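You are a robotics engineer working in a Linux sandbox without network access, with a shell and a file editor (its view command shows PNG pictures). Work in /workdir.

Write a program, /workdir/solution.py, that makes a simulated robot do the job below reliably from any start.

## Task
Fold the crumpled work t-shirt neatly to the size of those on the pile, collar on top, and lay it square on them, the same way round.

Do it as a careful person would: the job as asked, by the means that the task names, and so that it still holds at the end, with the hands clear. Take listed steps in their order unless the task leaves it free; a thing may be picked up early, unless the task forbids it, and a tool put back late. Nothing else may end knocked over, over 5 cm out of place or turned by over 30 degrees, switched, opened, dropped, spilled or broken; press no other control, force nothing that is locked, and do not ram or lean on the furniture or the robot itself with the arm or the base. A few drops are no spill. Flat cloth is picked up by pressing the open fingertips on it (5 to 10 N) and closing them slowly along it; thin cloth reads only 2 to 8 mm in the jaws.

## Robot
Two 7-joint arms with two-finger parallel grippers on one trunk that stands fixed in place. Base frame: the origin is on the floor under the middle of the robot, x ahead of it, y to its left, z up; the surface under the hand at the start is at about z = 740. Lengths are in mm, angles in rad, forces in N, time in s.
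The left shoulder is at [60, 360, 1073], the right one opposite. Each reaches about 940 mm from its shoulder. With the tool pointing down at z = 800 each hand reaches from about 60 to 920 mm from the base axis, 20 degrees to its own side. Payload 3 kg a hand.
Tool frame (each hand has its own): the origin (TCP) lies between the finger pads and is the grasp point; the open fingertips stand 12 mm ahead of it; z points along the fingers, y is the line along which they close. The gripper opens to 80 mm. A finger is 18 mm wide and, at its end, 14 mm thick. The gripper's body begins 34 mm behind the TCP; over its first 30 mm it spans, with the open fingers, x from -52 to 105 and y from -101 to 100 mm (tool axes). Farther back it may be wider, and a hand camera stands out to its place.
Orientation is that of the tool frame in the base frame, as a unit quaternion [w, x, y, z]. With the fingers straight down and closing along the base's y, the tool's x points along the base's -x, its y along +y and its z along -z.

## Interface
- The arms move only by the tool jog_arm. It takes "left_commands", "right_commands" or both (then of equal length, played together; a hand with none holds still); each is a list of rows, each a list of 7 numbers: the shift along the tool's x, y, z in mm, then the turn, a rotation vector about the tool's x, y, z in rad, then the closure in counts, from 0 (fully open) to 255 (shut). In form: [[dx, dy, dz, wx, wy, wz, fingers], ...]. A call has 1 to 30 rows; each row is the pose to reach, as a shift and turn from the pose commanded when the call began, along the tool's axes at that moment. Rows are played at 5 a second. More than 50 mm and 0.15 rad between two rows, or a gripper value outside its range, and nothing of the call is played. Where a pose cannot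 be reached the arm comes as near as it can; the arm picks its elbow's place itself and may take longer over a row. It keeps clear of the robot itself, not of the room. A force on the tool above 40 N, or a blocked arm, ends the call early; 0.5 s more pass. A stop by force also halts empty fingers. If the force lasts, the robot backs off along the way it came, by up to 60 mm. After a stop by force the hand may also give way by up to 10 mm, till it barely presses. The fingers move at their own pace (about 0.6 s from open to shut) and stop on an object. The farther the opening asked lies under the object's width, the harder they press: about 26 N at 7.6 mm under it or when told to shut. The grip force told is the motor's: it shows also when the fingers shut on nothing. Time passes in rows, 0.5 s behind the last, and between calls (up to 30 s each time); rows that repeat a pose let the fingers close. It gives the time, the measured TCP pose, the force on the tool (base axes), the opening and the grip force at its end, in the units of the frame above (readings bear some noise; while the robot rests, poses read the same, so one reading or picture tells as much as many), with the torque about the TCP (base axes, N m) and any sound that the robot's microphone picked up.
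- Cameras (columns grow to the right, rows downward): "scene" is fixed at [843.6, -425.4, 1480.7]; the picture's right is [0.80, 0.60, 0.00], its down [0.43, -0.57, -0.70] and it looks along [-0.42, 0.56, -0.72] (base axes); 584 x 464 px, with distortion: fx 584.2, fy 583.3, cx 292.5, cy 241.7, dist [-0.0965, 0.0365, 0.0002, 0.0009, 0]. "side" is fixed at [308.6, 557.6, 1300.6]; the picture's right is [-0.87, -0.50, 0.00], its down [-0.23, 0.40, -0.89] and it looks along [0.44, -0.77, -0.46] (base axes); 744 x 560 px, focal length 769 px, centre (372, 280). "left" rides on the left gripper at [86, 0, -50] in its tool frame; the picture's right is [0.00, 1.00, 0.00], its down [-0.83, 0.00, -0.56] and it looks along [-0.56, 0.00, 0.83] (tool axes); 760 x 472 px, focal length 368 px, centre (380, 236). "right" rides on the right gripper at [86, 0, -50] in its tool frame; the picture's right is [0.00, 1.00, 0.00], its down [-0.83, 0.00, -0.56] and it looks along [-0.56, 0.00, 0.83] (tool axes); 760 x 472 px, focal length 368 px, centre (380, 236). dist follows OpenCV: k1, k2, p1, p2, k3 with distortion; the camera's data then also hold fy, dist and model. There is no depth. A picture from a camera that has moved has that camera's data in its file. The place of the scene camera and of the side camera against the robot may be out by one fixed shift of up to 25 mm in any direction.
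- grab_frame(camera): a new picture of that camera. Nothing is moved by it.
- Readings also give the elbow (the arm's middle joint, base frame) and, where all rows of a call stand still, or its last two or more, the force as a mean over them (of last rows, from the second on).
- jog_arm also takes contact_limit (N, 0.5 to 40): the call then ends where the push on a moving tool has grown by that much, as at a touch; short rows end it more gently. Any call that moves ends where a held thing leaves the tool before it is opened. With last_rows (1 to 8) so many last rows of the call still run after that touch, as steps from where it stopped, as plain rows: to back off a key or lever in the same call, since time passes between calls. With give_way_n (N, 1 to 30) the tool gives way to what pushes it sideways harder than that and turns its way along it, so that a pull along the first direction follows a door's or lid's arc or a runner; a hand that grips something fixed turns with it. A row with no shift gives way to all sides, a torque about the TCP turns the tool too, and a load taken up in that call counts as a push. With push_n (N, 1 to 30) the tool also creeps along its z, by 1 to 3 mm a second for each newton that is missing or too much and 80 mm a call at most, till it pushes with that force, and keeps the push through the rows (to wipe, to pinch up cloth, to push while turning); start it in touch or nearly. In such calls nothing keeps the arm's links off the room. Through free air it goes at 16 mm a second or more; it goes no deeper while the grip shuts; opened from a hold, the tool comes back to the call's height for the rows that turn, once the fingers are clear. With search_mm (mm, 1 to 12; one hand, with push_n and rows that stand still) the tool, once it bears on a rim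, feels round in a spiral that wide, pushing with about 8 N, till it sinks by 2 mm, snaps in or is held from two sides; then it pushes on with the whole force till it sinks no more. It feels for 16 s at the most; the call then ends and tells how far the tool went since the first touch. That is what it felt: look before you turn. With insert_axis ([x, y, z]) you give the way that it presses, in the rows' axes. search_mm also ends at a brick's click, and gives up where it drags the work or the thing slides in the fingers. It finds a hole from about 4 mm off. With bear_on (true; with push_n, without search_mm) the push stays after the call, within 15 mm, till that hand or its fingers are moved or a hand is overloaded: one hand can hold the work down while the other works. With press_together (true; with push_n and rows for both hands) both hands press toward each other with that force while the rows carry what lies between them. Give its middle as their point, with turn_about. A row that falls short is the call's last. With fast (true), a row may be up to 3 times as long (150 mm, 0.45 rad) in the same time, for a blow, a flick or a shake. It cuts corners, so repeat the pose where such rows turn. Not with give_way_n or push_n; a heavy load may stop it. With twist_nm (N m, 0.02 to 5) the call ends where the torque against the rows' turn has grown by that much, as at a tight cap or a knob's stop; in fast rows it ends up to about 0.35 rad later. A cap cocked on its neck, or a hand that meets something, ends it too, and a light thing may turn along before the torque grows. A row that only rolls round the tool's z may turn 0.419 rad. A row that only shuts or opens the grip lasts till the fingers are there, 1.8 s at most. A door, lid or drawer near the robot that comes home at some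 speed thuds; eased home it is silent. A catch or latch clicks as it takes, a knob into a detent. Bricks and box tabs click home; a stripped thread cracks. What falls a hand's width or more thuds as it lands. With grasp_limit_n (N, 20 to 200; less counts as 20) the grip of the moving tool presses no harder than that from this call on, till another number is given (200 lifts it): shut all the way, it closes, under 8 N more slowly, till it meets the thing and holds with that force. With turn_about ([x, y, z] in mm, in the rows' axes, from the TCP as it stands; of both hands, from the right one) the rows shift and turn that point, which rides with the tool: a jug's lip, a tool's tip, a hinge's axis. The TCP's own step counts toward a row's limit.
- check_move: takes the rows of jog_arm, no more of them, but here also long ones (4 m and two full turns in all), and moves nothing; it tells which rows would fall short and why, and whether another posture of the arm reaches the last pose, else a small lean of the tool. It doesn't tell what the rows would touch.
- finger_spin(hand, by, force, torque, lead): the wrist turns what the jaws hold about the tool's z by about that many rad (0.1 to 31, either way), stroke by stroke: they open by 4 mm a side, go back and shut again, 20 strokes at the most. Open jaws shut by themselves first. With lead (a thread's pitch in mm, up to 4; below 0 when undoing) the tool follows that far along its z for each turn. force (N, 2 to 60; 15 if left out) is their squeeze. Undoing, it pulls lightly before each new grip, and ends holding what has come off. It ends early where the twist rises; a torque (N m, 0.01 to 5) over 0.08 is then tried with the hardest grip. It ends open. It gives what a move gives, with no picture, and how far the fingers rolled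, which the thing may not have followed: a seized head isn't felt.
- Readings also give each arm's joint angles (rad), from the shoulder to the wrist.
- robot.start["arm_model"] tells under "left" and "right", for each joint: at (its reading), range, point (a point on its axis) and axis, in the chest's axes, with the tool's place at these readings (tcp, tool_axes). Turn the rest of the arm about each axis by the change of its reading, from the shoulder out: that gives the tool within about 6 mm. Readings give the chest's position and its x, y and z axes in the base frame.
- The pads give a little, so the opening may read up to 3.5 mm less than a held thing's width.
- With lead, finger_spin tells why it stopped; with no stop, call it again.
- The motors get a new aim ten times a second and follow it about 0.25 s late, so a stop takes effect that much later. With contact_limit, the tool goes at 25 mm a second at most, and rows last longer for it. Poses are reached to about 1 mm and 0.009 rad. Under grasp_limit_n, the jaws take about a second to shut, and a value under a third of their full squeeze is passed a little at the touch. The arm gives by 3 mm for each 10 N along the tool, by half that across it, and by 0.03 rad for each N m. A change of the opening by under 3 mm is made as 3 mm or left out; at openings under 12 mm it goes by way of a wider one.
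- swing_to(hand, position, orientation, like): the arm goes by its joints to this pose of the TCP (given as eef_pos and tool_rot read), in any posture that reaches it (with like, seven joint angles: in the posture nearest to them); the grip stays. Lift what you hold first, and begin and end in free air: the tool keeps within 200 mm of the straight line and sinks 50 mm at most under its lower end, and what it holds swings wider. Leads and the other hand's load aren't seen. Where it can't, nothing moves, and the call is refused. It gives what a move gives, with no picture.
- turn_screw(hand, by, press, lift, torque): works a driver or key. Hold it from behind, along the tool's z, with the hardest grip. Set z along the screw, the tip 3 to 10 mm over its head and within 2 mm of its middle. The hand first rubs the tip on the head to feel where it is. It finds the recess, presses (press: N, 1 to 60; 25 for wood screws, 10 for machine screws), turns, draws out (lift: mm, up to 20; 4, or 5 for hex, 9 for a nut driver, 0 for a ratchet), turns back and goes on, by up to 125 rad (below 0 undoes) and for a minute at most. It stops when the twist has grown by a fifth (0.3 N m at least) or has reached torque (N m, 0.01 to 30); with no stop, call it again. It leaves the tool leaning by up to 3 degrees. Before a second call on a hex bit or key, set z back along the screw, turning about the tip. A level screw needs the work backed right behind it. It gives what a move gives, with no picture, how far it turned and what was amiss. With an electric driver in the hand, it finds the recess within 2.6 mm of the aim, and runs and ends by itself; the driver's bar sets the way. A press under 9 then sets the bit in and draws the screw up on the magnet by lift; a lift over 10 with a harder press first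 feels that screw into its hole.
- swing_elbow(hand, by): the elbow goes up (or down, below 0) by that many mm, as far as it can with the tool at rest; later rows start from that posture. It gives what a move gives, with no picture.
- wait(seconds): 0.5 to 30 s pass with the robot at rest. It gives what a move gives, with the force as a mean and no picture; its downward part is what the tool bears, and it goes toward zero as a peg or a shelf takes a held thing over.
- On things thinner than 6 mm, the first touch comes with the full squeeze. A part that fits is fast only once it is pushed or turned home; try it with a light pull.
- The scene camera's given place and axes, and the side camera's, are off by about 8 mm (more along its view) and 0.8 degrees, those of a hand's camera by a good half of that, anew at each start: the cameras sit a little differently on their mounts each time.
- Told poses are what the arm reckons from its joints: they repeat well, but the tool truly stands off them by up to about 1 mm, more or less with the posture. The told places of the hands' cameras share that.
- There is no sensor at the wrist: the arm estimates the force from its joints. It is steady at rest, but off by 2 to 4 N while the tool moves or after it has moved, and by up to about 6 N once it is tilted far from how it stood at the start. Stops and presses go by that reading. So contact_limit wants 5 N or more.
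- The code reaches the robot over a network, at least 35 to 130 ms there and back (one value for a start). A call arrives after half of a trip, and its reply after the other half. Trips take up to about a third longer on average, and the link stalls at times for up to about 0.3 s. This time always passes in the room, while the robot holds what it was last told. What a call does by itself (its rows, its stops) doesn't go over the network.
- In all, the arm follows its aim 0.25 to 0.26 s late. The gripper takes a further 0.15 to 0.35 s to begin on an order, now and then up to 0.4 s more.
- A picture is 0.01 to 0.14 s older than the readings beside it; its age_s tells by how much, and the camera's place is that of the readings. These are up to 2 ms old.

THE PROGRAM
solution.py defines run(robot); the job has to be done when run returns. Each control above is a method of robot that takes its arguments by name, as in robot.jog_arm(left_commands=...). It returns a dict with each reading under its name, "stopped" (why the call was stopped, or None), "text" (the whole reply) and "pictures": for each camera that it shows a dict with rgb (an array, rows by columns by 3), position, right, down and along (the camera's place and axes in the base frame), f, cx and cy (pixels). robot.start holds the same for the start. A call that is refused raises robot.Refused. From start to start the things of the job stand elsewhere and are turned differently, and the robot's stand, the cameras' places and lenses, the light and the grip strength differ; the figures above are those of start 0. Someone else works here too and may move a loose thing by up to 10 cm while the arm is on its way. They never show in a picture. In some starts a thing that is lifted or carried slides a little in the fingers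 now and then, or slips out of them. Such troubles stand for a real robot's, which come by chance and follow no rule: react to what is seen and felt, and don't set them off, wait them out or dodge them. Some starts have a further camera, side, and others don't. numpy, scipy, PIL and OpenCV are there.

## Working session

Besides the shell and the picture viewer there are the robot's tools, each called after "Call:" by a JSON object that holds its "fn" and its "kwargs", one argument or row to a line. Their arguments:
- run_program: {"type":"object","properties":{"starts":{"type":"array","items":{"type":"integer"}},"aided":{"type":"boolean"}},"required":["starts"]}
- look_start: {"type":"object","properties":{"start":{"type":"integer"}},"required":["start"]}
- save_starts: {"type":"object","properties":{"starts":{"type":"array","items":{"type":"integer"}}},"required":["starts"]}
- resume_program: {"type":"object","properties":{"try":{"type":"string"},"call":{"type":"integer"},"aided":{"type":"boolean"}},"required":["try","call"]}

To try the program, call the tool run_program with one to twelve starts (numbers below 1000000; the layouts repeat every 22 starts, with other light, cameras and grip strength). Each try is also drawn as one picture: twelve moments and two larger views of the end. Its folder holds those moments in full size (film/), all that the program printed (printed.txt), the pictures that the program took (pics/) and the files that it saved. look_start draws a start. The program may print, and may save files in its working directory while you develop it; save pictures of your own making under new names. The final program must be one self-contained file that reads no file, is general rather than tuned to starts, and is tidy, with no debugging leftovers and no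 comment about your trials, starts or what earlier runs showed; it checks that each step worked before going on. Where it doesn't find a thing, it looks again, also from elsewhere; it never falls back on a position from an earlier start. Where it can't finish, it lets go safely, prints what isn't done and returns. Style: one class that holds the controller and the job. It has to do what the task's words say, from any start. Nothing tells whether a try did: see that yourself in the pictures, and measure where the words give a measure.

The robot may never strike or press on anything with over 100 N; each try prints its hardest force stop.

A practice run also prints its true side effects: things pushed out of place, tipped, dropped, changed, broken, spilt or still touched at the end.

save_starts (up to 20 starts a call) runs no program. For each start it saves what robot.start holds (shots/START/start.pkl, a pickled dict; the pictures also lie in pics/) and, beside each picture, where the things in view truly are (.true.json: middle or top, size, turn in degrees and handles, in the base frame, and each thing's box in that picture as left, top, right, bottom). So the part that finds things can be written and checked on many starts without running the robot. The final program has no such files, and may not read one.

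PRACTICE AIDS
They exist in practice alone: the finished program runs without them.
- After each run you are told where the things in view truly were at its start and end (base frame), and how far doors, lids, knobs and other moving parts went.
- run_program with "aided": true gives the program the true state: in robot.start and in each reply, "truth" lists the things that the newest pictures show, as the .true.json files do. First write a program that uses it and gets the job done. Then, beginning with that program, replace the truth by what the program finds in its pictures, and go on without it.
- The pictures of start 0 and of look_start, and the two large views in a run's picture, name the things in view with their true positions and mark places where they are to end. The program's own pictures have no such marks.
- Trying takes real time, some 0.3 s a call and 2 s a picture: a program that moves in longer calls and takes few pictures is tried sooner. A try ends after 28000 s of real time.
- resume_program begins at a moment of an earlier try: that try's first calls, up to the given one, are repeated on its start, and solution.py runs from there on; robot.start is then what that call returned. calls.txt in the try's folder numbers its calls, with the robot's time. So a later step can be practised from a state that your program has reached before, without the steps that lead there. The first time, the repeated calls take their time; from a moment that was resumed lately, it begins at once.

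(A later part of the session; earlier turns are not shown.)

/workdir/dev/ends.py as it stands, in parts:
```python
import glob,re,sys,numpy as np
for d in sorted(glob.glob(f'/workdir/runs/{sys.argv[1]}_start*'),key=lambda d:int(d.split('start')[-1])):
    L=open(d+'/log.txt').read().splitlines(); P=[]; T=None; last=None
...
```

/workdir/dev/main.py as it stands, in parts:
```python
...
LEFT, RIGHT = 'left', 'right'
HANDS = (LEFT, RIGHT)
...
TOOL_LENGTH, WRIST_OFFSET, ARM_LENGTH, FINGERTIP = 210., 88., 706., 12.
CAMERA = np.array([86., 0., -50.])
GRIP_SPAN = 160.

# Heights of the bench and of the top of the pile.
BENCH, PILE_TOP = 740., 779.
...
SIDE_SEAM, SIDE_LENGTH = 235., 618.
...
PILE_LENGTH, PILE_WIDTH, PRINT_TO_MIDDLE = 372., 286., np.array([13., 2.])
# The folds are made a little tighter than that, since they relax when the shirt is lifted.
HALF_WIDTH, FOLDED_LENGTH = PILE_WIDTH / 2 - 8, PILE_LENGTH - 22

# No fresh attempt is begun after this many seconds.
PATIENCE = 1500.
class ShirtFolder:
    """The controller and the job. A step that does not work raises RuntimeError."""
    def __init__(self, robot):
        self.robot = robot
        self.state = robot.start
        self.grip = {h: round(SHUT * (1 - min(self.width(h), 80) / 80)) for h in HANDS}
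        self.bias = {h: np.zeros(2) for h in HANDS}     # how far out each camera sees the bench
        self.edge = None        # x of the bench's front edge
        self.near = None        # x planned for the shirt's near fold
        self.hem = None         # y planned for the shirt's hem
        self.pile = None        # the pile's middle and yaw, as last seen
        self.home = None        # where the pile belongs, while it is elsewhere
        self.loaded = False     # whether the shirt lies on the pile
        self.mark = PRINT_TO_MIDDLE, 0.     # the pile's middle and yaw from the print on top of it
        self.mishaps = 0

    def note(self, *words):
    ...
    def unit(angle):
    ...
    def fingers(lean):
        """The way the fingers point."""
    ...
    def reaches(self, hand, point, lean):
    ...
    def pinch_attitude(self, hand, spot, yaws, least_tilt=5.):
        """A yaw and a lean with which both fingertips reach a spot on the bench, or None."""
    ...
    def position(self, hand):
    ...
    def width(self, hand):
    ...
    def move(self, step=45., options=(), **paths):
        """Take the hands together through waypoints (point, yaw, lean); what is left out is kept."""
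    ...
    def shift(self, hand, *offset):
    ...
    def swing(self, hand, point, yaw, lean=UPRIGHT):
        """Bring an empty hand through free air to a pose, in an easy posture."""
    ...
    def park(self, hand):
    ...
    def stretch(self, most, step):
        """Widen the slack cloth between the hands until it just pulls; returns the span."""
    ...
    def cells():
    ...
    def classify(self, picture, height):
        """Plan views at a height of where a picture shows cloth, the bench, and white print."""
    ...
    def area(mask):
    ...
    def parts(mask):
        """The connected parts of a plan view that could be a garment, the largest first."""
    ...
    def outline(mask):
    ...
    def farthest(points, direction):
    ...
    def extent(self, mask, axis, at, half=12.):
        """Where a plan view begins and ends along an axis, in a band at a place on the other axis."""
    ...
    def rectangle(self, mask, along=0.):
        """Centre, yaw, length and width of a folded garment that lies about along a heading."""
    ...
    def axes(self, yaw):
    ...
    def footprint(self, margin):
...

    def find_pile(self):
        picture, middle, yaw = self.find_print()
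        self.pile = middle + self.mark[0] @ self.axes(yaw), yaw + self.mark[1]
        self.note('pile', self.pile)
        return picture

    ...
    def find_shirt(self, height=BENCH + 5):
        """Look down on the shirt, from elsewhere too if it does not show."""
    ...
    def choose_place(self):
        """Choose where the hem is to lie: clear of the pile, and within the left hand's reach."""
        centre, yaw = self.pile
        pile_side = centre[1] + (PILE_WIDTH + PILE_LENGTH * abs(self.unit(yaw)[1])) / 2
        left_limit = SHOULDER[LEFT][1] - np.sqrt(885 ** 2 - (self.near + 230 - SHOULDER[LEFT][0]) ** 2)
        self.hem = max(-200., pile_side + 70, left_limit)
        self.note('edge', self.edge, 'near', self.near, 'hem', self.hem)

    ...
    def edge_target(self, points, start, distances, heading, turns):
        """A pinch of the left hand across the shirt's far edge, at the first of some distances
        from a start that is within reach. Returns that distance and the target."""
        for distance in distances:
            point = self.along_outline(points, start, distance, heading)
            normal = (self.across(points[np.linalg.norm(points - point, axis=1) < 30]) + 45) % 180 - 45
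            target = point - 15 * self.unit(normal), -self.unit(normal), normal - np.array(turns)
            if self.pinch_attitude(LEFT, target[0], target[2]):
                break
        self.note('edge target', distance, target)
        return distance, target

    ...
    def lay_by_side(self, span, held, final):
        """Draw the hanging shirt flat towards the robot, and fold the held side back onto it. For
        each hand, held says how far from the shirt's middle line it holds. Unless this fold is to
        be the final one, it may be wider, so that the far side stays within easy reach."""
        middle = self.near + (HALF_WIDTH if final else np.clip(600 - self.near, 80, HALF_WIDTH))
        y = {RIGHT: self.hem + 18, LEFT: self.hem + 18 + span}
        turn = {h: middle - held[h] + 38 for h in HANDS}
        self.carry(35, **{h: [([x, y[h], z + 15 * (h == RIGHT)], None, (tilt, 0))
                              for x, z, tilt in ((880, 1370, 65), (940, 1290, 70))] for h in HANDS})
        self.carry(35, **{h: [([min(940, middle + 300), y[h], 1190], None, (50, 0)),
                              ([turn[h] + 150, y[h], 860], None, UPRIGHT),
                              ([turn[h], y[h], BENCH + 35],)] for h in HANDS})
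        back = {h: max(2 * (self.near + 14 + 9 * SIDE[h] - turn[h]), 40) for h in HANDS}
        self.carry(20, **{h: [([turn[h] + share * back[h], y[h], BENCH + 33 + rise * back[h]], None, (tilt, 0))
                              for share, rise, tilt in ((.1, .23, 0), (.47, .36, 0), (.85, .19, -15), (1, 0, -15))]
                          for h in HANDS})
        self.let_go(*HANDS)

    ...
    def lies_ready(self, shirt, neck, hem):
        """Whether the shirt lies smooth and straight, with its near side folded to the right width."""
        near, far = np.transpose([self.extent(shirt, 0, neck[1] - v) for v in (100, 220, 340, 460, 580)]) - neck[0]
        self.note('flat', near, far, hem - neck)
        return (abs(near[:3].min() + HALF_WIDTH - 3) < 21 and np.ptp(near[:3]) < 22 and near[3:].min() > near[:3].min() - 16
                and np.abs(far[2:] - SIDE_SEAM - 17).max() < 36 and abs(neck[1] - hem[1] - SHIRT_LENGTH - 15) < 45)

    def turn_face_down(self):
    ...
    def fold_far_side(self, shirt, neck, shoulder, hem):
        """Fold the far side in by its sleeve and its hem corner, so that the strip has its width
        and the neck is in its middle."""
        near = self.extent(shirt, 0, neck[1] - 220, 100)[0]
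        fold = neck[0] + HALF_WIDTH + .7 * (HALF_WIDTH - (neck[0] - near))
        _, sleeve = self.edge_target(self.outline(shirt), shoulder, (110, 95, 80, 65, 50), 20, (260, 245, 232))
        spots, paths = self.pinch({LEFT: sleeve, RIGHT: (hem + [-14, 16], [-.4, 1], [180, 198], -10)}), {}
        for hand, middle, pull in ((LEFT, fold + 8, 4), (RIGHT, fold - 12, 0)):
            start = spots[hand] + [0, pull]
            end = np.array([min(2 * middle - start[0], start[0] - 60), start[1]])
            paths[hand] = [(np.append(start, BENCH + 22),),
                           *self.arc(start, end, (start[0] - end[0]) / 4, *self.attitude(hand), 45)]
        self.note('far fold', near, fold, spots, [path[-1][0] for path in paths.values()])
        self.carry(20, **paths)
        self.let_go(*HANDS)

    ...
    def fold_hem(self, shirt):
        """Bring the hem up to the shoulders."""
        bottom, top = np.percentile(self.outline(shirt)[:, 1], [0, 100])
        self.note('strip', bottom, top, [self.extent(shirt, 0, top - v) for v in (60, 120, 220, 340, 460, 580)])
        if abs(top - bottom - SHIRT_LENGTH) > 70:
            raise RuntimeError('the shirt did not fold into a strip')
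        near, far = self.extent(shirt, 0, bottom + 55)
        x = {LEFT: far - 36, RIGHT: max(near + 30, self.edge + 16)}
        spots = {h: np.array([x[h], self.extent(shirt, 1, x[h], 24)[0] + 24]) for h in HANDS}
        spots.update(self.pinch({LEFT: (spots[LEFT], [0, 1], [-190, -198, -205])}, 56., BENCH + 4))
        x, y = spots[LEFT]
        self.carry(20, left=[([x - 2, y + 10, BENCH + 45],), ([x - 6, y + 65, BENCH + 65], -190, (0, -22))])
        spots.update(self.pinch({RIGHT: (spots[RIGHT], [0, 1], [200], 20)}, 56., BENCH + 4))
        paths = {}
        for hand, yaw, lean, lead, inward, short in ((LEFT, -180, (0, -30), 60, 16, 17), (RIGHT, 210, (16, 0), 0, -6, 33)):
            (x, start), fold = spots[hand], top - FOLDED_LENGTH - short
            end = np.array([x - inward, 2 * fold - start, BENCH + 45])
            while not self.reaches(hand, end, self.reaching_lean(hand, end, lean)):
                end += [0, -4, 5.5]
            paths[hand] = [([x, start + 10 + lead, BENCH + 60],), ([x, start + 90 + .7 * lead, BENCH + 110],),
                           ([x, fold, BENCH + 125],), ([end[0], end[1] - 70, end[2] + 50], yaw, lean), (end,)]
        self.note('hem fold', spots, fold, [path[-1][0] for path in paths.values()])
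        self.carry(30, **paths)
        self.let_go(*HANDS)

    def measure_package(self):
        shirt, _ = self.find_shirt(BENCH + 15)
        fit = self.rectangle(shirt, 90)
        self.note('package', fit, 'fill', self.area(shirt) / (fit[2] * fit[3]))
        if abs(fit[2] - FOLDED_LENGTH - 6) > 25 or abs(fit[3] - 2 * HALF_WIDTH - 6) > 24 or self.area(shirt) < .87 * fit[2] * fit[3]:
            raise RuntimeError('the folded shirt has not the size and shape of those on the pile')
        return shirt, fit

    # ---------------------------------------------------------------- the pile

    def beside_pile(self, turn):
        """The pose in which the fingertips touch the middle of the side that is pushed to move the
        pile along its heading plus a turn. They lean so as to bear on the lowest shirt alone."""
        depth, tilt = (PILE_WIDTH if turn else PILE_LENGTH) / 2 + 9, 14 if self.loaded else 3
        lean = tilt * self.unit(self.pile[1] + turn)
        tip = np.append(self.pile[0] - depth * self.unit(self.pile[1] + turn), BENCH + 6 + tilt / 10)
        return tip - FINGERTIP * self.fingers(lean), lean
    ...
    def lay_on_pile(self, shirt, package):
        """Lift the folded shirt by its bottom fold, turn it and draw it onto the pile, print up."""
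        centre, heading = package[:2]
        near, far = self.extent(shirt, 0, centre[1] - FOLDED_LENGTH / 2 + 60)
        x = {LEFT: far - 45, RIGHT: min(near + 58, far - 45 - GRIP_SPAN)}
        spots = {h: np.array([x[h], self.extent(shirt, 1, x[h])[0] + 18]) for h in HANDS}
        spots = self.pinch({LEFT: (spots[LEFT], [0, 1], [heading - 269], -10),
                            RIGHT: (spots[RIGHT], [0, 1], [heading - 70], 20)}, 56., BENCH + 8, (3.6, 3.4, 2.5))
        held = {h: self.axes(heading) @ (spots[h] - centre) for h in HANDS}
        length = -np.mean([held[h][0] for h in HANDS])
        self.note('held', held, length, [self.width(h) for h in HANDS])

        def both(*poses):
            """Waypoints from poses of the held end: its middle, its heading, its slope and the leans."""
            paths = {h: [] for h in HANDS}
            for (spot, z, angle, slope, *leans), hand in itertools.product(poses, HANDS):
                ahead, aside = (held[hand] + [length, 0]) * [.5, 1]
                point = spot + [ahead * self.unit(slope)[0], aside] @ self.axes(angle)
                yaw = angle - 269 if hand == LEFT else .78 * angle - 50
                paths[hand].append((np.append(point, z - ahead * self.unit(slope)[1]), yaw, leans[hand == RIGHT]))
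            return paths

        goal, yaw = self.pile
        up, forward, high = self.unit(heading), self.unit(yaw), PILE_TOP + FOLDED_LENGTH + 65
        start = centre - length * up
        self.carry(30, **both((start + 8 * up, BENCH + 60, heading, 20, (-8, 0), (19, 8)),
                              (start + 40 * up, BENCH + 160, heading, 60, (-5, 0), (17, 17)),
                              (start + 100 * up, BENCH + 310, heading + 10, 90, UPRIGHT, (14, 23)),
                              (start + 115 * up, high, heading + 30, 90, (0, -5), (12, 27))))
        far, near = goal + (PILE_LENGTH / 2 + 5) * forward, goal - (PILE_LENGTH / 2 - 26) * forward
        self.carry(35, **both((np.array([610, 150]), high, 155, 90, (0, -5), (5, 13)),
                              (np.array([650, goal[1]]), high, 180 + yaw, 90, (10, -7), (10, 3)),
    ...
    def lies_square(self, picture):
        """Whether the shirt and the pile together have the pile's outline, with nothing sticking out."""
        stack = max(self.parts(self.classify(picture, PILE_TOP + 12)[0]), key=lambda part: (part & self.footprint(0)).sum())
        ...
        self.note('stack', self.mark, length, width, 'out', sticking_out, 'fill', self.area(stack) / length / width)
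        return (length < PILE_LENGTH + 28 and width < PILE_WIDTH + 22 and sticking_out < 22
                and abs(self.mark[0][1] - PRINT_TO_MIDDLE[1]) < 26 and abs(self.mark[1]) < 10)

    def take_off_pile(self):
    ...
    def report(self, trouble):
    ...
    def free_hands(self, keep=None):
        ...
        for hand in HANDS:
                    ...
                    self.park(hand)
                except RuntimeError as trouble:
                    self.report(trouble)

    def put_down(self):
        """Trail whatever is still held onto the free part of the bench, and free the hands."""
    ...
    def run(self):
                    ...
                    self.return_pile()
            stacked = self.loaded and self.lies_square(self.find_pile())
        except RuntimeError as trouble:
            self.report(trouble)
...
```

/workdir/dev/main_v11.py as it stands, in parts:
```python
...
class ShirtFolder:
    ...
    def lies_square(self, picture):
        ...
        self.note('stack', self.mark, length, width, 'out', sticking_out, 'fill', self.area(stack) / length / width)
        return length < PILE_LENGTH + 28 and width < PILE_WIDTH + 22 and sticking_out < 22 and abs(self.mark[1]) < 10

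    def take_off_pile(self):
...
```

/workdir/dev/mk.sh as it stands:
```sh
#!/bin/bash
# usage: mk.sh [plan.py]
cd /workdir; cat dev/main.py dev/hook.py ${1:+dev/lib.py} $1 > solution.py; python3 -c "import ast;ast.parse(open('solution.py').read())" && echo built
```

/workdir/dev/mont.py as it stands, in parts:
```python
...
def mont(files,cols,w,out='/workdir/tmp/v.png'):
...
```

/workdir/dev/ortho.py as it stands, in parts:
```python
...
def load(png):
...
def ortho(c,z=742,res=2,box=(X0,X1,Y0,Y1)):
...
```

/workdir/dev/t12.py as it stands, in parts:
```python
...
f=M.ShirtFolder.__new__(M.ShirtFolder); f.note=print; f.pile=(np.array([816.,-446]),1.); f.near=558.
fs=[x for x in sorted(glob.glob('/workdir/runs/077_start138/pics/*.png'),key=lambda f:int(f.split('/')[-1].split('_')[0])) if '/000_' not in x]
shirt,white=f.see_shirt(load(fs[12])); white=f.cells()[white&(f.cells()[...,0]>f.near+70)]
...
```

```bash
cd /workdir; python3 - <<'E'
s=open('dev/main.py').read()
def rep(a,b):
    global s
    assert s.count(a)==1,(a,s.count(a))
    s=s.replace(a,b)
rep("""        return (length < PILE_LENGTH + 28 and width < PILE_WIDTH + 22 and sticking_out < 22
                and abs(self.mark[0][1] - PRINT_TO_MIDDLE[1]) < 26 and abs(self.mark[1]) < 10)
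""","""        return length < PILE_LENGTH + 28 and width < PILE_WIDTH + 22 and sticking_out < 22 and abs(self.mark[1]) < 10
""")
rep("normal - np.array(turns)\n","np.maximum(normal - turns, -222)\n")
rep("np.sqrt(885 ** 2","np.sqrt(910 ** 2")
rep("[-190, -198, -205])}","[-190, -198, -205, -212])}")
rep("""HALF_WIDTH, FOLDED_LENGTH = PILE_WIDTH / 2 - 8, PILE_LENGTH - 22
""","""HALF_WIDTH, FOLDED_LENGTH = PILE_WIDTH / 2 - 8, PILE_LENGTH - 22
NEAR_HALF = HALF_WIDTH - 7
""")
rep("""        self.hem = None         # y planned for the shirt's hem
""","""        self.hem = None         # y planned for the shirt's hem
        self.trim = 0.          # correction of the width that is planned for the near half
""")
rep("(HALF_WIDTH if final else","(NEAR_HALF + 2 + self.trim if final else")
rep("""        self.note('flat', near, far, hem - neck)
        return (abs(near[:3].min() + HALF_WIDTH - 3) < 21 and""","""        self.note('flat', near, far, hem - neck)
        excess = -near[:3].min() - NEAR_HALF
        self.trim = np.clip(self.trim - excess / 2, -15, 15)
        return (abs(excess) < 23 and""")
rep('''        """Whether the shirt lies smooth and straight, with its near side folded to the right width."""''',
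'''        """Whether the shirt lies smooth and straight, with its near side folded to the right width.
        The next such fold is corrected by how wide this one is."""''')
rep("((LEFT, fold + 8, 4), (RIGHT, fold - 12, 0))","((LEFT, fold + 10, 4), (RIGHT, fold - 12, 0))")
rep("        goal, yaw = self.pile\n","        goal, yaw = self.pile[0], self.pile[1] - 1\n")
open('dev/main.py','w').write(s)
E
cat > dev/p_meet.py <<'E'
def plan(d):
    d.bias={h:np.zeros(2) for h in HANDS}
    for lx,ly,rx,ry,tilt,h in ((791,214,612,212,-10,94),(791,214,612,212,-3,94),(791,214,612,212,2,94),(765,214,605,212,-4,94),(785,170,612,168,-10,94),(785,170,612,168,-3,94),(765,165,605,160,-10,90),(765,165,605,160,-3,90),(765,165,605,140,2,87),(745,165,585,168,-10,94),(745,165,585,168,-4,94)):
        d.park(RIGHT)
        paths={}
        for hand,spot,yaw,t in ((LEFT,(lx,ly),h-269,tilt),(RIGHT,(rx,ry),h-70,20)):
            spot=np.array(spot,float); att=d.pinch_attitude(hand,spot,[yaw],t)
            point=np.append(spot,BENCH+8)-FINGERTIP*d.fingers(att[1]); d.grip[hand]=77
            paths[hand]=[(point+[0,0,r],*att) for r in (120,70,35,18)]
        try:
            for hand in HANDS: d.swing(hand,*paths[hand][0])
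            d.move(**{k:paths[k][1:] for k in HANDS})
            res='ok'
        except RuntimeError as e: res=str(e)[:60]
        print(lx,ly,rx,ry,tilt,h,'lean',paths[LEFT][0][2].round(0),res,[round(float(np.linalg.norm(d.position(k)-paths[k][-1][0]))) for k in HANDS],np.round(d.state['left_elbow']))
        try: d.move(**{k:[(d.shift(k,0,0,100),)] for k in HANDS})
        except RuntimeError: pass
E
dev/mk.sh dev/p_meet.py
```

```text
built
```

Call:
{"fn": "run_program", "kwargs": {
  "starts": [7],
  "aided": true
}}

```text
start 7: the program ran to its end; ended at 129 s after 58 calls; force stops 0; side effects: none; picture: runs/080_start7/film.png
truly, at the start (base frame, mm): blue work t-shirt middle [627.0, 26.0, 752.0], its own corners (two of the hem, then the upper outer ends) [[494.0, -199.0, 741.0], [676.0, -131.0, 742.0], [742.0, 149.0, 744.0], [536.0, -163.0, 741.0]], the middle of its top edge [771.0, 118.0, 742.0], 33% lying open; folded work t-shirt middle [610.0, -510.0, 769.0], turned -95.0 degrees; folded work t-shirt middle [615.0, -525.0, 749.0], turned -97.0 degrees
truly, at the end (base frame, mm): blue work t-shirt middle [627.0, 26.0, 752.0], its own corners (two of the hem, then the upper outer ends) [[494.0, -199.0, 741.0], [676.0, -131.0, 742.0], [742.0, 149.0, 744.0], [536.0, -163.0, 741.0]], the middle of its top edge [771.0, 118.0, 742.0], 33% lying open
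791 214 612 212 -10 94 lean [-10.  -1.] ok [1, 1] [ 378.  306. 1122.]
791 214 612 212 -3 94 lean [-3. -0.] the right hand did not reach [608. 210. 879.] [102, 120] [ 351.  311. 1212.]
791 214 612 212 2 94 lean [2. 0.] the right hand did not reach [608. 210. 879.] [102, 131] [ 341.  308. 1230.]
765 214 605 212 -4 94 lean [-4. -0.] the right hand did not reach [601. 210. 879.] [102, 119] [ 339.  319. 1237.]
785 170 612 168 -10 94 lean [-7. -1.] the left hand did not reach [787. 170. 778.] [78, 101] [ 365.  298. 1173.]
785 170 612 168 -3 94 lean [-3. -0.] the right hand did not reach [608. 166. 879.] [102, 113] [ 349.  290. 1207.]
765 165 605 160 -10 90 lean [-10.  -0.] ok [1, 1] [ 369.  285. 1148.]
765 165 605 160 -3 90 lean [-3. -0.] the right hand did not reach [601. 159. 879.] [102, 115] [ 339.  293. 1229.]
765 165 605 140 2 87 lean [ 2. -0.] the right hand did not reach [601. 139. 879.] [102, 121] [ 331.  298. 1244.]
745 165 585 168 -10 94 lean [-10.  -1.] ok [0, 0] [ 365.  299. 1171.]
745 165 585 168 -4 94 lean [-4. -0.] ok [0, 1] [ 357.  298. 1194.]
ok 129 89
```

```bash
cd /workdir; python3 - <<'E'
s=open('dev/main.py').read()
def rep(a,b):
    global s
    assert s.count(a)==1,(a,s.count(a))
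    s=s.replace(a,b)
rep("GRIP_SPAN = 160.\n","GRIP_SPAN = 165.    # how near to each other the hands can pinch, leaning apart\n")
rep("""        near, far = self.extent(shirt, 0, centre[1] - FOLDED_LENGTH / 2 + 60)
        x = {LEFT: far - 45, RIGHT: min(near + 58, far - 45 - GRIP_SPAN)}
""","""        bottom = centre[1] - FOLDED_LENGTH / 2
        near, far = self.extent(shirt, 0, bottom + 60)
        x = {LEFT: far - 45}
        while not self.reaches(LEFT, np.array([x[LEFT], bottom, BENCH + 20]), (-12, 0)):
            x[LEFT] -= 2
        x[RIGHT] = min(near + 58, x[LEFT] - GRIP_SPAN)
""")
rep("""                break
            except RuntimeError:
                self.note('jam')
""","""                break
            except RuntimeError as trouble:
                self.report(trouble)
""")
rep("""        except RuntimeError:
            self.note('jam')
""","""        except RuntimeError as trouble:
            self.report(trouble)
""")
rep("bottom, top = np.percentile(self.outline(shirt)[:, 1], [0, 100])","y = self.outline(shirt)[:, 1]\n        bottom, top = y.min(), y.max()")
open('dev/main.py','w').write(s)
E
cat > dev/clean.py <<'E'
import ast
src=open('/workdir/dev/main.py').read(); L=src.splitlines(True); drop=set()
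for n in ast.walk(ast.parse(src)):
    if isinstance(n,ast.Expr) and isinstance(n.value,ast.Call) and getattr(n.value.func,'attr','')=='note': drop|=set(range(n.lineno,n.end_lineno+1))
    if isinstance(n,ast.FunctionDef) and n.name=='note': drop|=set(range(n.lineno,n.end_lineno+2))
out=''.join(l for i,l in enumerate(L,1) if i not in drop); ast.parse(out); open('/workdir/solution.py','w').write(out)
E
python3 dev/clean.py; wc -l solution.py; grep -n 'note' solution.py; python3 -m pyflakes solution.py 2>&1 | head; awk 'length>120{print FILENAME":"FNR": "length}' solution.py | wc -l; awk 'length>120{print FNR": "$0}' solution.py
python3 - <<'E'
import sys; sys.path.insert(0,'/workdir')
import numpy as np, solution as S
f=S.ShirtFolder.__new__(S.ShirtFolder)
for y in (110,130,150,170,200):
    x=800.
    while not f.reaches('left',np.array([x,y,760.]),(-12,0)): x-=2
    print(y,x,f.pinch_attitude('left',np.array([x,y+18]),[-179],-10))
E
```

```text
1013 solution.py
python3.13: No module named pyflakes
8
290:         self.move(90, {'fast': True}, **{h: [(self.shift(h, 0, 0, drop),) for drop in (-80, -80, 0, 0) * 3] for h in hands})
413:         return self.farthest(points[np.abs(np.linalg.norm(points - start, axis=1) - distance) < 2.5], self.unit(heading))
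446:             if -80 < length - PILE_LENGTH < 90 and -60 < width - PILE_WIDTH < 90 and self.area(part) > .75 * length * width:
602:         self.lay_by_side(self.stretch(SIDE_LENGTH + 5, 20), {LEFT: 180 - 2 * (distance - 630), RIGHT: SIDE_SEAM - 4}, False)
658:         if not (490 < np.linalg.norm(hem - shoulder) < 690 and abs(hem[0] - shoulder[0]) < 170 and self.area(shirt) > 14e4):
738:         for hand, yaw, lean, lead, inward, short in ((LEFT, -180, (0, -30), 60, 16, 17), (RIGHT, 210, (16, 0), 0, -6, 33)):
751:         if abs(fit[2] - FOLDED_LENGTH - 6) > 25 or abs(fit[3] - 2 * HALF_WIDTH - 6) > 24 or self.area(shirt) < .87 * fit[2] * fit[3]:
910:         stack = max(self.parts(self.classify(picture, PILE_TOP + 12)[0]), key=lambda part: (part & self.footprint(0)).sum())
110 762.0 (-179, array([-9.99847695, -0.17452406]))
130 768.0 (-179, array([-9.99847695, -0.17452406]))
150 774.0 (-179, array([-9.99847695, -0.17452406]))
170 778.0 (-179, array([-9.99847695, -0.17452406]))
200 786.0 (-179, array([-9.99847695, -0.17452406]))
```

```bash
cd /workdir; python3 - <<'E'
s=open('dev/main.py').read()
def rep(a,b):
    global s
    assert s.count(a)==1,(a,s.count(a))
    s=s.replace(a,b)
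rep("while not self.reaches(LEFT, np.array([x[LEFT], bottom, BENCH + 20]), (-12, 0)):","while x[LEFT] > near and not self.reaches(LEFT, np.array([x[LEFT], bottom, BENCH + 20]), (-12, 0)):")
rep("""        self.move(90, {'fast': True}, **{h: [(self.shift(h, 0, 0, drop),) for drop in (-80, -80, 0, 0) * 3] for h in hands})
""","""        drops = (-80, -80, 0, 0) * 3
        self.move(90, {'fast': True}, **{h: [(self.shift(h, 0, 0, drop),) for drop in drops] for h in hands})
""")
rep("""        return self.farthest(points[np.abs(np.linalg.norm(points - start, axis=1) - distance) < 2.5], self.unit(heading))
""","""        ring = np.abs(np.linalg.norm(points - start, axis=1) - distance) < 2.5
        return self.farthest(points[ring], self.unit(heading))
""")
rep("""            if -80 < length - PILE_LENGTH < 90 and -60 < width - PILE_WIDTH < 90 and self.area(part) > .75 * length * width:
""","""            sized = -80 < length - PILE_LENGTH < 90 and -60 < width - PILE_WIDTH < 90
            if sized and self.area(part) > .75 * length * width:
""")
rep("""        self.lay_by_side(self.stretch(SIDE_LENGTH + 5, 20), {LEFT: 180 - 2 * (distance - 630), RIGHT: SIDE_SEAM - 4}, False)
""","""        held = {LEFT: 180 - 2 * (distance - 630), RIGHT: SIDE_SEAM - 4}
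        self.lay_by_side(self.stretch(SIDE_LENGTH + 5, 20), held, False)
""")
rep("""        if not (490 < np.linalg.norm(hem - shoulder) < 690 and abs(hem[0] - shoulder[0]) < 170 and self.area(shirt) > 14e4):
""","""        side = hem - shoulder
        if not (490 < np.linalg.norm(side) < 690 and abs(side[0]) < 170 and self.area(shirt) > 14e4):
""")
rep("""        for hand, yaw, lean, lead, inward, short in ((LEFT, -180, (0, -30), 60, 16, 17), (RIGHT, 210, (16, 0), 0, -6, 33)):
""","""        for hand, yaw, lean, lead, inward, short in ((LEFT, -180, (0, -30), 60, 16, 17),
                                                     (RIGHT, 210, (16, 0), 0, -6, 33)):
""")
a=s.index("    def measure_package(self):"); b=s.index("    # ---------------------------------------------------------------- the pile")
s=s[:a]+'''    def measure_package(self):
        """The folded shirt's plan view and its rectangle, if it has the right size and shape."""
        shirt, _ = self.find_shirt(BENCH + 15)
        _, _, length, width = package = self.rectangle(shirt, 90)
        self.note('package', package, 'fill', self.area(shirt) / (length * width))
        sized = abs(length - FOLDED_LENGTH - 6) <= 25 and abs(width - 2 * HALF_WIDTH - 6) <= 24
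        if not sized or self.area(shirt) < .87 * length * width:
            raise RuntimeError('the folded shirt has not the size and shape of those on the pile')
        return shirt, package

'''+s[b:]
rep("""        stack = max(self.parts(self.classify(picture, PILE_TOP + 12)[0]), key=lambda part: (part & self.footprint(0)).sum())
""","""        parts = self.parts(self.classify(picture, PILE_TOP + 12)[0])
        stack = max(parts, key=lambda part: (part & self.footprint(0)).sum())
""")
rep("""                except RuntimeError as trouble:
                    self.report(trouble)
                    self.put_down()""","""                except (RuntimeError, ValueError) as trouble:
                    self.report(trouble)
                    self.put_down()""")
rep("""            stacked = self.loaded and self.lies_square(self.find_pile())
        except RuntimeError as trouble:""","""            stacked = self.loaded and self.lies_square(self.find_pile())
        except (RuntimeError, ValueError) as trouble:""")
rep("""    def find_pile(self):
""","""    def find_pile(self):
        \"\"\"Learn where the pile is now; returns the picture that shows it.\"\"\"
""")
open('dev/main.py','w').write(s)
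E
cp dev/main.py dev/main_v13.py; python3 dev/clean.py; awk 'length>120{print FNR": "$0}' solution.py
python3 - <<'E'
import ast
t=ast.parse(open('/workdir/solution.py').read())
names={n.id for n in ast.walk(t) if isinstance(n,ast.Name) and isinstance(n.ctx,ast.Load)}|{n.attr for n in ast.walk(t) if isinstance(n,ast.Attribute) and isinstance(n.ctx,ast.Load)}
for n in t.body:
    if isinstance(n,ast.Assign):
        for x in ast.walk(n):
            if isinstance(x,ast.Name) and isinstance(x.ctx,ast.Store) and x.id not in names: print('unused const',x.id)
for f in ast.walk(t):
    if isinstance(f,ast.FunctionDef):
        if f.name not in names and f.name!='__init__': print('unused fn',f.name)
        ld={n.id for n in ast.walk(f) if isinstance(n,ast.Name) and isinstance(n.ctx,ast.Load)}
        st={n.id for n in ast.walk(f) if isinstance(n,ast.Name) and isinstance(n.ctx,ast.Store)}|{a.arg for a in f.args.args}
        if st-ld-{'_','self'}: print(f.name,st-ld-{'_','self'})
E
diff dev/main_v12.py dev/main.py | grep -c '^>'; sed -n '/def lies_ready/,/def fold_hem/p' solution.py
```

```text
50
    def lies_ready(self, shirt, neck, hem):
        """Whether the shirt lies smooth and straight, with its near side folded to the right width.
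        The next such fold is corrected by how wide this one is."""
        near, far = np.transpose([self.extent(shirt, 0, neck[1] - v) for v in (100, 220, 340, 460, 580)]) - neck[0]
        excess = -near[:3].min() - NEAR_HALF
        self.trim = np.clip(self.trim - excess / 2, -15, 15)
        return (abs(excess) < 23 and np.ptp(near[:3]) < 22 and near[3:].min() > near[:3].min() - 16
                and np.abs(far[2:] - SIDE_SEAM - 17).max() < 36 and abs(neck[1] - hem[1] - SHIRT_LENGTH - 15) < 45)

    def turn_face_down(self):
        """Turn the shirt over by its far side until it lies ready, with the print underneath."""
        face_up = True
        for turns in range(6):
            shirt, white = self.find_shirt()
            white = self.cells()[white & (self.cells()[..., 0] > self.near + 70)]
            shows = len(white) * CELL ** 2 > 200
            neck, shoulder, hem = self.landmarks(shirt, white if shows else ())
            face_up = shows or not face_up
            if turns and not face_up and neck is not None and self.lies_ready(shirt, neck, hem):
                return shirt, neck, shoulder, hem
            if turns == 5:
                break
            spots = self.pinch({LEFT: (shoulder + [-6, -15], [-.4, -1], [0, -180]),
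                                RIGHT: (hem + [-14, 16], [-.4, 1], [0, 180, 198])})
            self.carry(**{h: [(self.shift(h, -10, 0, 100),), ([620, spots[h][1], 1150], None, (20, 0))] for h in HANDS})
            self.lift_by_side(min(np.linalg.norm(spots[LEFT] - spots[RIGHT]), 580))
            if turns:
                self.shake(*HANDS)
            held = {LEFT: 201 - (shoulder - spots[LEFT])[0], RIGHT: SIDE_SEAM + 10 - (hem - spots[RIGHT])[0]}
            self.lay_by_side(self.stretch(SIDE_LENGTH, 13), held, face_up)
        raise RuntimeError('the shirt does not come to lie smooth and face down')

    def fold_far_side(self, shirt, neck, shoulder, hem):
        """Fold the far side in by its sleeve and its hem corner, so that the strip has its width
        and the neck is in its middle."""
        near = self.extent(shirt, 0, neck[1] - 220, 100)[0]
        fold = neck[0] + HALF_WIDTH + .7 * (HALF_WIDTH - (neck[0] - near))
        _, sleeve = self.edge_target(self.outline(shirt), shoulder, (110, 95, 80, 65, 50), 20, (260, 245, 232))
        spots, paths = self.pinch({LEFT: sleeve, RIGHT: (hem + [-14, 16], [-.4, 1], [180, 198], -10)}), {}
        for hand, middle, pull in ((LEFT, fold + 10, 4), (RIGHT, fold - 12, 0)):
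            start = spots[hand] + [0, pull]
            end = np.array([min(2 * middle - start[0], start[0] - 60), start[1]])
            paths[hand] = [(np.append(start, BENCH + 22),),
                           *self.arc(start, end, (start[0] - end[0]) / 4, *self.attitude(hand), 45)]
        self.carry(20, **paths)
        self.let_go(*HANDS)

    def tuck_sleeve(self):
        """Fold in what of the far sleeve still lies beyond the width of the pile; returns the strip."""
        shirt, _ = self.find_shirt(BENCH + 10)
        for _ in range(2):
            points = self.outline(shirt)
            tip = self.farthest(points[points[:, 1] > points[:, 1].max() - 330], [1, 0])
            beyond = tip[0] - self.extent(shirt, 0, tip[1], 40)[0] - PILE_WIDTH
            if beyond < 2:
                break
            spot = self.pinch({LEFT: (self.inside(shirt, tip, 30), [-1, 0], [-180, 0])})[LEFT]
            self.carry(20, left=self.arc(spot, spot - [150 + 1.5 * beyond, 15], 45, *self.attitude(LEFT), 0))
            self.let_go(LEFT)
            shirt, _ = self.find_shirt(BENCH + 10)
        return shirt

    def fold_hem(self, shirt):
```

```bash
cd /workdir; python3 - <<'E'
s=open('dev/main.py').read()
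a="""            tip = self.farthest(points[points[:, 1] > points[:, 1].max() - 330], [1, 0])
            beyond = tip[0] - self.extent(shirt, 0, tip[1], 40)[0] - PILE_WIDTH
"""
b="""            top = points[:, 1].max()
            tip = self.farthest(points[points[:, 1] > top - 330], [1, 0])
            near, far = self.extent(shirt, 0, top - 400, 40)
            beyond = tip[0] - max(near + PILE_WIDTH, far + 18)
"""
assert a in s
s=s.replace(a,b).replace("Fold in what of the far sleeve still lies beyond the width of the pile; returns the strip.","Fold in what of the far sleeve still sticks out beside the strip; returns the strip.")
open('dev/main.py','w').write(s)
E
cp dev/main.py dev/main_v13.py; python3 dev/clean.py; python3 -c "
import numpy as np
print(np.maximum(np.float64(25.)-(260,245,232),-222))
import solution"; cp solution.py dev/solution_v13.py; grep -c note solution.py
```

```text
[-222. -220. -207.]
0
```

Call:
{"fn": "run_program", "kwargs": {
  "starts": [358,316,317,318,320,321,322,324,325,326,327,329],
  "aided": false
}}

```text
start 358: the program ran to its end; ended at 500 s after 209 calls; force stops 0; side effects: none; picture: runs/081_start358/film.png
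truly, at the start (base frame, mm): blue work t-shirt middle [764.0, 99.0, 752.0], its own corners (two of the hem, then the upper outer ends) [[731.0, -161.0, 741.0], [871.0, -25.0, 742.0], [820.0, 258.0, 744.0], [756.0, -111.0, 741.0]], the middle of its top edge [858.0, 241.0, 742.0], 33% lying open; folded work t-shirt middle [816.0, -446.0, 769.0], turned -89.0 degrees
truly, at the end (base frame, mm): blue work t-shirt middle [786.0, -451.0, 796.0], its own corners (two of the hem, then the upper outer ends) [[895.0, -351.0, 781.0], [871.0, -567.0, 781.0], [875.0, -528.0, 813.0], [863.0, -421.0, 806.0]], the middle of its top edge [975.0, -441.0, 781.0], 29% lying open

start 316: the program ran to its end; ended at 449 s after 190 calls; force stops 0; side effects: none; picture: runs/081_start316/film.png
truly, at the start (base frame, mm): blue work t-shirt middle [716.0, 44.0, 752.0], its own corners (two of the hem, then the upper outer ends) [[660.0, -212.0, 741.0], [812.0, -90.0, 742.0], [786.0, 197.0, 744.0], [689.0, -165.0, 741.0]], the middle of its top edge [823.0, 176.0, 742.0], 33% lying open; folded work t-shirt middle [759.0, -448.0, 769.0], turned -100.0 degrees; folded work t-shirt middle [762.0, -457.0, 749.0], turned -102.0 degrees
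truly, at the end (base frame, mm): blue work t-shirt middle [754.0, -452.0, 795.0], its own corners (two of the hem, then the upper outer ends) [[876.0, -382.0, 781.0], [827.0, -521.0, 784.0], [840.0, -537.0, 806.0], [884.0, -394.0, 787.0]], the middle of its top edge [953.0, -474.0, 770.0], 30% lying open

start 317: the program ran to its end; ended at 535 s after 231 calls; force stops 0; side effects: none; picture: runs/081_start317/film.png
truly, at the start (base frame, mm): blue work t-shirt middle [555.0, 139.0, 752.0], its own corners (two of the hem, then the upper outer ends) [[475.0, -110.0, 741.0], [637.0, -3.0, 742.0], [639.0, 285.0, 744.0], [508.0, -66.0, 741.0]], the middle of its top edge [674.0, 261.0, 742.0], 33% lying open; folded work t-shirt middle [684.0, -398.0, 769.0], turned -96.0 degrees; folded work t-shirt middle [687.0, -412.0, 749.0], turned -99.0 degrees
truly, at the end (base frame, mm): blue work t-shirt middle [663.0, -396.0, 795.0], its own corners (two of the hem, then the upper outer ends) [[780.0, -290.0, 783.0], [760.0, -465.0, 781.0], [768.0, -460.0, 802.0], [757.0, -307.0, 799.0]], the middle of its top edge [860.0, -373.0, 781.0], 29% lying open

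start 318: the program ran to its end; ended at 467 s after 191 calls; force stops 0; side effects: none; picture: runs/081_start318/film.png
truly, at the start (base frame, mm): blue work t-shirt middle [702.0, -97.0, 752.0], its own corners (two of the hem, then the upper outer ends) [[687.0, -358.0, 741.0], [818.0, -214.0, 742.0], [748.0, 65.0, 744.0], [708.0, -307.0, 741.0]], the middle of its top edge [788.0, 51.0, 742.0], 33% lying open; folded work t-shirt middle [761.0, -610.0, 769.0], turned -90.0 degrees; folded work t-shirt middle [766.0, -619.0, 749.0], turned -93.0 degrees
truly, at the end (base frame, mm): blue work t-shirt middle [722.0, -600.0, 796.0], its own corners (two of the hem, then the upper outer ends) [[868.0, -551.0, 787.0], [834.0, -649.0, 781.0], [808.0, -672.0, 814.0], [810.0, -525.0, 805.0]], the middle of its top edge [913.0, -600.0, 781.0], 26% lying open

start 320: the program ran to its end; ended at 486 s after 204 calls; force stops 0; side effects: none; picture: runs/081_start320/film.png
truly, at the start (base frame, mm): blue work t-shirt middle [678.0, -36.0, 752.0], its own corners (two of the hem, then the upper outer ends) [[670.0, -298.0, 741.0], [797.0, -150.0, 742.0], [720.0, 127.0, 744.0], [690.0, -246.0, 741.0]], the middle of its top edge [760.0, 114.0, 742.0], 33% lying open; folded work t-shirt middle [727.0, -533.0, 769.0], turned -89.0 degrees; folded work t-shirt middle [734.0, -541.0, 749.0], turned -92.0 degrees
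truly, at the end (base frame, mm): blue work t-shirt middle [707.0, -526.0, 794.0], its own corners (two of the hem, then the upper outer ends) [[835.0, -430.0, 785.0], [817.0, -619.0, 781.0], [796.0, -583.0, 800.0], [801.0, -422.0, 802.0]], the middle of its top edge [899.0, -520.0, 781.0], 29% lying open
75 s: a move was stopped: stopped in row 3 (right hand): the held thing left the tool; the commanded pose is now the measured one

start 321: the program ran to its end; ended at 406 s after 173 calls; force stops 0; side effects: none; picture: runs/081_start321/film.png
truly, at the start (base frame, mm): blue work t-shirt middle [687.0, 78.0, 752.0], its own corners (two of the hem, then the upper outer ends) [[616.0, -174.0, 741.0], [775.0, -62.0, 742.0], [767.0, 226.0, 744.0], [647.0, -129.0, 741.0]], the middle of its top edge [803.0, 203.0, 742.0], 33% lying open; folded work t-shirt middle [653.0, -449.0, 769.0], turned -86.0 degrees; folded work t-shirt middle [658.0, -452.0, 749.0], turned -88.0 degrees
truly, at the end (base frame, mm): blue work t-shirt middle [624.0, -446.0, 793.0], its own corners (two of the hem, then the upper outer ends) [[764.0, -399.0, 788.0], [776.0, -484.0, 789.0], [694.0, -473.0, 798.0], [712.0, -351.0, 793.0]], the middle of its top edge [806.0, -442.0, 781.0], 27% lying open

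start 322: the program ran to its end; ended at 452 s after 191 calls; force stops 0; side effects: none; picture: runs/081_start322/film.png
truly, at the start (base frame, mm): blue work t-shirt middle [688.0, -14.0, 752.0], its own corners (two of the hem, then the upper outer ends) [[669.0, -276.0, 741.0], [802.0, -133.0, 742.0], [735.0, 147.0, 744.0], [691.0, -225.0, 741.0]], the middle of its top edge [775.0, 132.0, 742.0], 33% lying open
truly, at the end (base frame, mm): blue work t-shirt middle [818.0, -522.0, 797.0], its own corners (two of the hem, then the upper outer ends) [[936.0, -462.0, 807.0], [895.0, -617.0, 789.0], [901.0, -578.0, 805.0], [915.0, -413.0, 799.0]], the middle of its top edge [1005.0, -516.0, 783.0], 28% lying open

start 324: the program ran to its end; ended at 448 s after 192 calls; force stops 0; side effects: none; picture: runs/081_start324/film.png
truly, at the start (base frame, mm): blue work t-shirt middle [643.0, 59.0, 752.0], its own corners (two of the hem, then the upper outer ends) [[653.0, -203.0, 741.0], [769.0, -47.0, 742.0], [673.0, 225.0, 744.0], [669.0, -150.0, 741.0]], the middle of its top edge [714.0, 214.0, 742.0], 33% lying open; folded work t-shirt middle [724.0, -458.0, 769.0], turned -94.0 degrees; folded work t-shirt middle [729.0, -472.0, 749.0], turned -97.0 degrees
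truly, at the end (base frame, mm): blue work t-shirt middle [693.0, -450.0, 797.0], its own corners (two of the hem, then the upper outer ends) [[830.0, -411.0, 784.0], [797.0, -528.0, 787.0], [776.0, -533.0, 814.0], [790.0, -354.0, 805.0]], the middle of its top edge [870.0, -473.0, 781.0], 28% lying open

start 325: the program ran to its end; ended at 406 s after 173 calls; force stops 0; side effects: none; picture: runs/081_start325/film.png
truly, at the start (base frame, mm): blue work t-shirt middle [513.0, -11.0, 752.0], its own corners (two of the hem, then the upper outer ends) [[466.0, -268.0, 741.0], [613.0, -141.0, 742.0], [578.0, 145.0, 744.0], [493.0, -220.0, 741.0]], the middle of its top edge [615.0, 125.0, 742.0], 33% lying open; folded work t-shirt middle [693.0, -484.0, 769.0], turned -86.0 degrees; folded work t-shirt middle [698.0, -488.0, 749.0], turned -89.0 degrees
truly, at the end (base frame, mm): blue work t-shirt middle [683.0, -480.0, 793.0], its own corners (two of the hem, then the upper outer ends) [[805.0, -405.0, 781.0], [813.0, -579.0, 791.0], [766.0, -508.0, 791.0], [776.0, -397.0, 799.0]], the middle of its top edge [873.0, -459.0, 781.0], 29% lying open

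start 326: the program ran to its end; ended at 410 s after 173 calls; force stops 0; side effects: none; picture: runs/081_start326/film.png
truly, at the start (base frame, mm): blue work t-shirt middle [530.0, -9.0, 752.0], its own corners (two of the hem, then the upper outer ends) [[483.0, -266.0, 741.0], [630.0, -139.0, 742.0], [595.0, 147.0, 744.0], [510.0, -218.0, 741.0]], the middle of its top edge [632.0, 127.0, 742.0], 33% lying open
truly, at the end (base frame, mm): blue work t-shirt middle [697.0, -529.0, 795.0], its own corners (two of the hem, then the upper outer ends) [[808.0, -495.0, 781.0], [814.0, -580.0, 781.0], [803.0, -623.0, 802.0], [791.0, -447.0, 794.0]], the middle of its top edge [884.0, -524.0, 781.0], 28% lying open

start 327: the program ran to its end; ended at 407 s after 173 calls; force stops 0; side effects: none; picture: runs/081_start327/film.png
truly, at the start (base frame, mm): blue work t-shirt middle [644.0, 86.0, 752.0], its own corners (two of the hem, then the upper outer ends) [[632.0, -175.0, 741.0], [761.0, -30.0, 742.0], [688.0, 249.0, 744.0], [652.0, -124.0, 741.0]], the middle of its top edge [728.0, 234.0, 742.0], 33% lying open; folded work t-shirt middle [715.0, -432.0, 769.0], turned -81.0 degrees; folded work t-shirt middle [720.0, -430.0, 749.0], turned -83.0 degrees
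truly, at the end (base frame, mm): blue work t-shirt middle [692.0, -437.0, 794.0], its own corners (two of the hem, then the upper outer ends) [[803.0, -388.0, 784.0], [812.0, -534.0, 786.0], [788.0, -475.0, 801.0], [766.0, -312.0, 795.0]], the middle of its top edge [884.0, -410.0, 781.0], 29% lying open

start 329: the program ran to its end; ended at 485 s after 200 calls; force stops 0; side effects: none; picture: runs/081_start329/film.png
truly, at the start (base frame, mm): blue work t-shirt middle [669.0, 83.0, 752.0], its own corners (two of the hem, then the upper outer ends) [[588.0, -166.0, 741.0], [751.0, -59.0, 742.0], [754.0, 228.0, 744.0], [621.0, -122.0, 741.0]], the middle of its top edge [788.0, 204.0, 742.0], 33% lying open; folded work t-shirt middle [785.0, -447.0, 769.0], turned -91.0 degrees; folded work t-shirt middle [790.0, -457.0, 749.0], turned -94.0 degrees
truly, at the end (base frame, mm): blue work t-shirt middle [752.0, -442.0, 795.0], its own corners (two of the hem, then the upper outer ends) [[870.0, -380.0, 787.0], [857.0, -522.0, 781.0], [838.0, -538.0, 816.0], [860.0, -367.0, 798.0]], the middle of its top edge [939.0, -445.0, 781.0], 28% lying open
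```

```bash
cd /workdir; cat > dev/fin2.py <<'E'
"""fin2.py RUN: stack just after the lay with the bare pile's outline, and the last picture"""
import sys,glob,re; sys.path.insert(0,'/workdir/dev'); sys.path.insert(0,'/workdir')
from ortho import *
from mont import mont
import importlib.util
sp=importlib.util.spec_from_file_location('S','/workdir/dev/solution_v13.py'); S=importlib.util.module_from_spec(sp); sp.loader.exec_module(S)
f=S.ShirtFolder.__new__(S.ShirtFolder); last=len(sys.argv)>2; ims=[]; res=1.
def biggest(p,z,near):
    parts=f.parts(f.classify(p,z)[0]); return min(parts,key=lambda m:np.linalg.norm(f.cells()[m].mean(0)-near))
for d in sorted(glob.glob(f'/workdir/runs/{sys.argv[1]}_start*'),key=lambda d:int(d.split('start')[-1])):
    fs=[x for x in sorted(glob.glob(d+'/pics/*.png'),key=lambda x:int(x.split('/')[-1].split('_')[0])) if '/000_' not in x]
    k=max(i for i,x in enumerate(fs) if 'left' in x.split('/')[-1]); name=d.split('start')[-1]
    if k==len(fs)-1: print(name,'no stack'); continue
    before,after,end,first=load(fs[k-1]),load(fs[k+1]),load(fs[-1]),load(fs[0])
    near=np.array([680,-130]); pile=biggest(before,772,near); c,yaw,L,W=f.rectangle(pile); ax=f.axes(yaw)
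    st=biggest(after,790,near); o=(f.outline(st)-c)@ax.T; c2,y2,L2,W2=f.rectangle(st,yaw)
    home=biggest(first,772,np.array([740,-480])); hc,hy,_,_=f.rectangle(home)
    fin=biggest(end,790,hc); c3,y3,L3,W3=f.rectangle(fin,hy)
    moved=c3-(c2-c)-hc
    print(f'{name} pile {L:.0f}x{W:.0f} stack {L2:.0f}x{W2:.0f} turn {y2-yaw:+.1f} beyond pile: far {o[:,0].max()-L/2:+.0f} near {-o[:,0].min()-L/2:+.0f} left {o[:,1].max()-W/2:+.0f} right {-o[:,1].min()-W/2:+.0f} | end {L3:.0f}x{W3:.0f} pile moved {moved.round()} {y3-(y2-yaw)-hy:+.1f}')
    p,cc,yy=(end,c3-(c2-c),y3-(y2-yaw)) if last else (after,c,yaw)
    box=(cc[0]-235,cc[0]+235,cc[1]-185,cc[1]+185)
    im=ortho(p,790,res,box)[:,:,::-1].copy(); h,w=im.shape[:2]
    im=cv2.warpAffine(im,cv2.getRotationMatrix2D((w/2,h/2),-yy,1),(w,h)); im=cv2.convertScaleAbs(im,alpha=1.2)
    po=(f.outline(pile)-c)@ax.T
    for q in po[::5]: cv2.circle(im,(int(w/2-q[1]/res),int(h/2-q[0]/res)),1,(0,255,255),-1)
    cv2.putText(im,name,(6,20),0,.6,(255,255,255),1); ims.append(im)
mont(ims,4 if len(ims)>4 else len(ims),ims[0].shape[1])
E
python3 dev/fin2.py 081; cat runs/081*/printed.txt
```

```text
316 pile 359x285 stack 388x293 turn +1.5 beyond pile: far +25 near +5 left +2 right +8 | end 388x291 pile moved [9. 3.] -1.0
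317 pile 360x285 stack 388x285 turn +2.5 beyond pile: far +21 near +8 left +2 right +6 | end 391x285 pile moved [4. 5.] +5.0
318 pile 361x285 stack 374x279 turn -1.0 beyond pile: far +0 near +13 left -0 right -5 | end 366x281 pile moved [5. 9.] -0.5
320 pile 358x282 stack 378x293 turn +3.0 beyond pile: far +19 near +4 left +6 right +4 | end 378x290 pile moved [4. 9.] -3.0
321 pile 361x284 stack 363x286 turn -3.5 beyond pile: far -1 near +6 left -2 right +5 | end 363x284 pile moved [1. 9.] -0.5
322 pile 354x282 stack 371x279 turn -0.5 beyond pile: far +6 near +12 left -4 right +0 | end 371x279 pile moved [35.  5.] -2.5
324 pile 361x287 stack 372x307 turn -6.0 beyond pile: far +8 near +10 left +4 right +13 | end 373x307 pile moved [-3.  5.] -1.0
325 pile 362x284 stack 380x297 turn +1.0 beyond pile: far +18 near -1 left +7 right +7 | end 379x296 pile moved [3. 2.] +1.0
326 pile 358x281 stack 372x285 turn -4.5 beyond pile: far +17 near +1 left -2 right +11 | end 371x286 pile moved [0. 2.] +1.0
327 pile 360x283 stack 380x296 turn -1.0 beyond pile: far +19 near +4 left -3 right +16 | end 385x297 pile moved [2. 3.] +0.5
329 pile 357x284 stack 374x290 turn -2.5 beyond pile: far +9 near +13 left +5 right +3 | end 374x292 pile moved [1. 5.] -1.5
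358 pile 357x285 stack 380x290 turn -2.0 beyond pile: far +11 near +10 left +1 right +9 | end 384x289 pile moved [-2.  2.] +0.0
75 s: a move was stopped: stopped in row 3 (right hand): the held thing left the tool; the commanded pose is now the measured one
```

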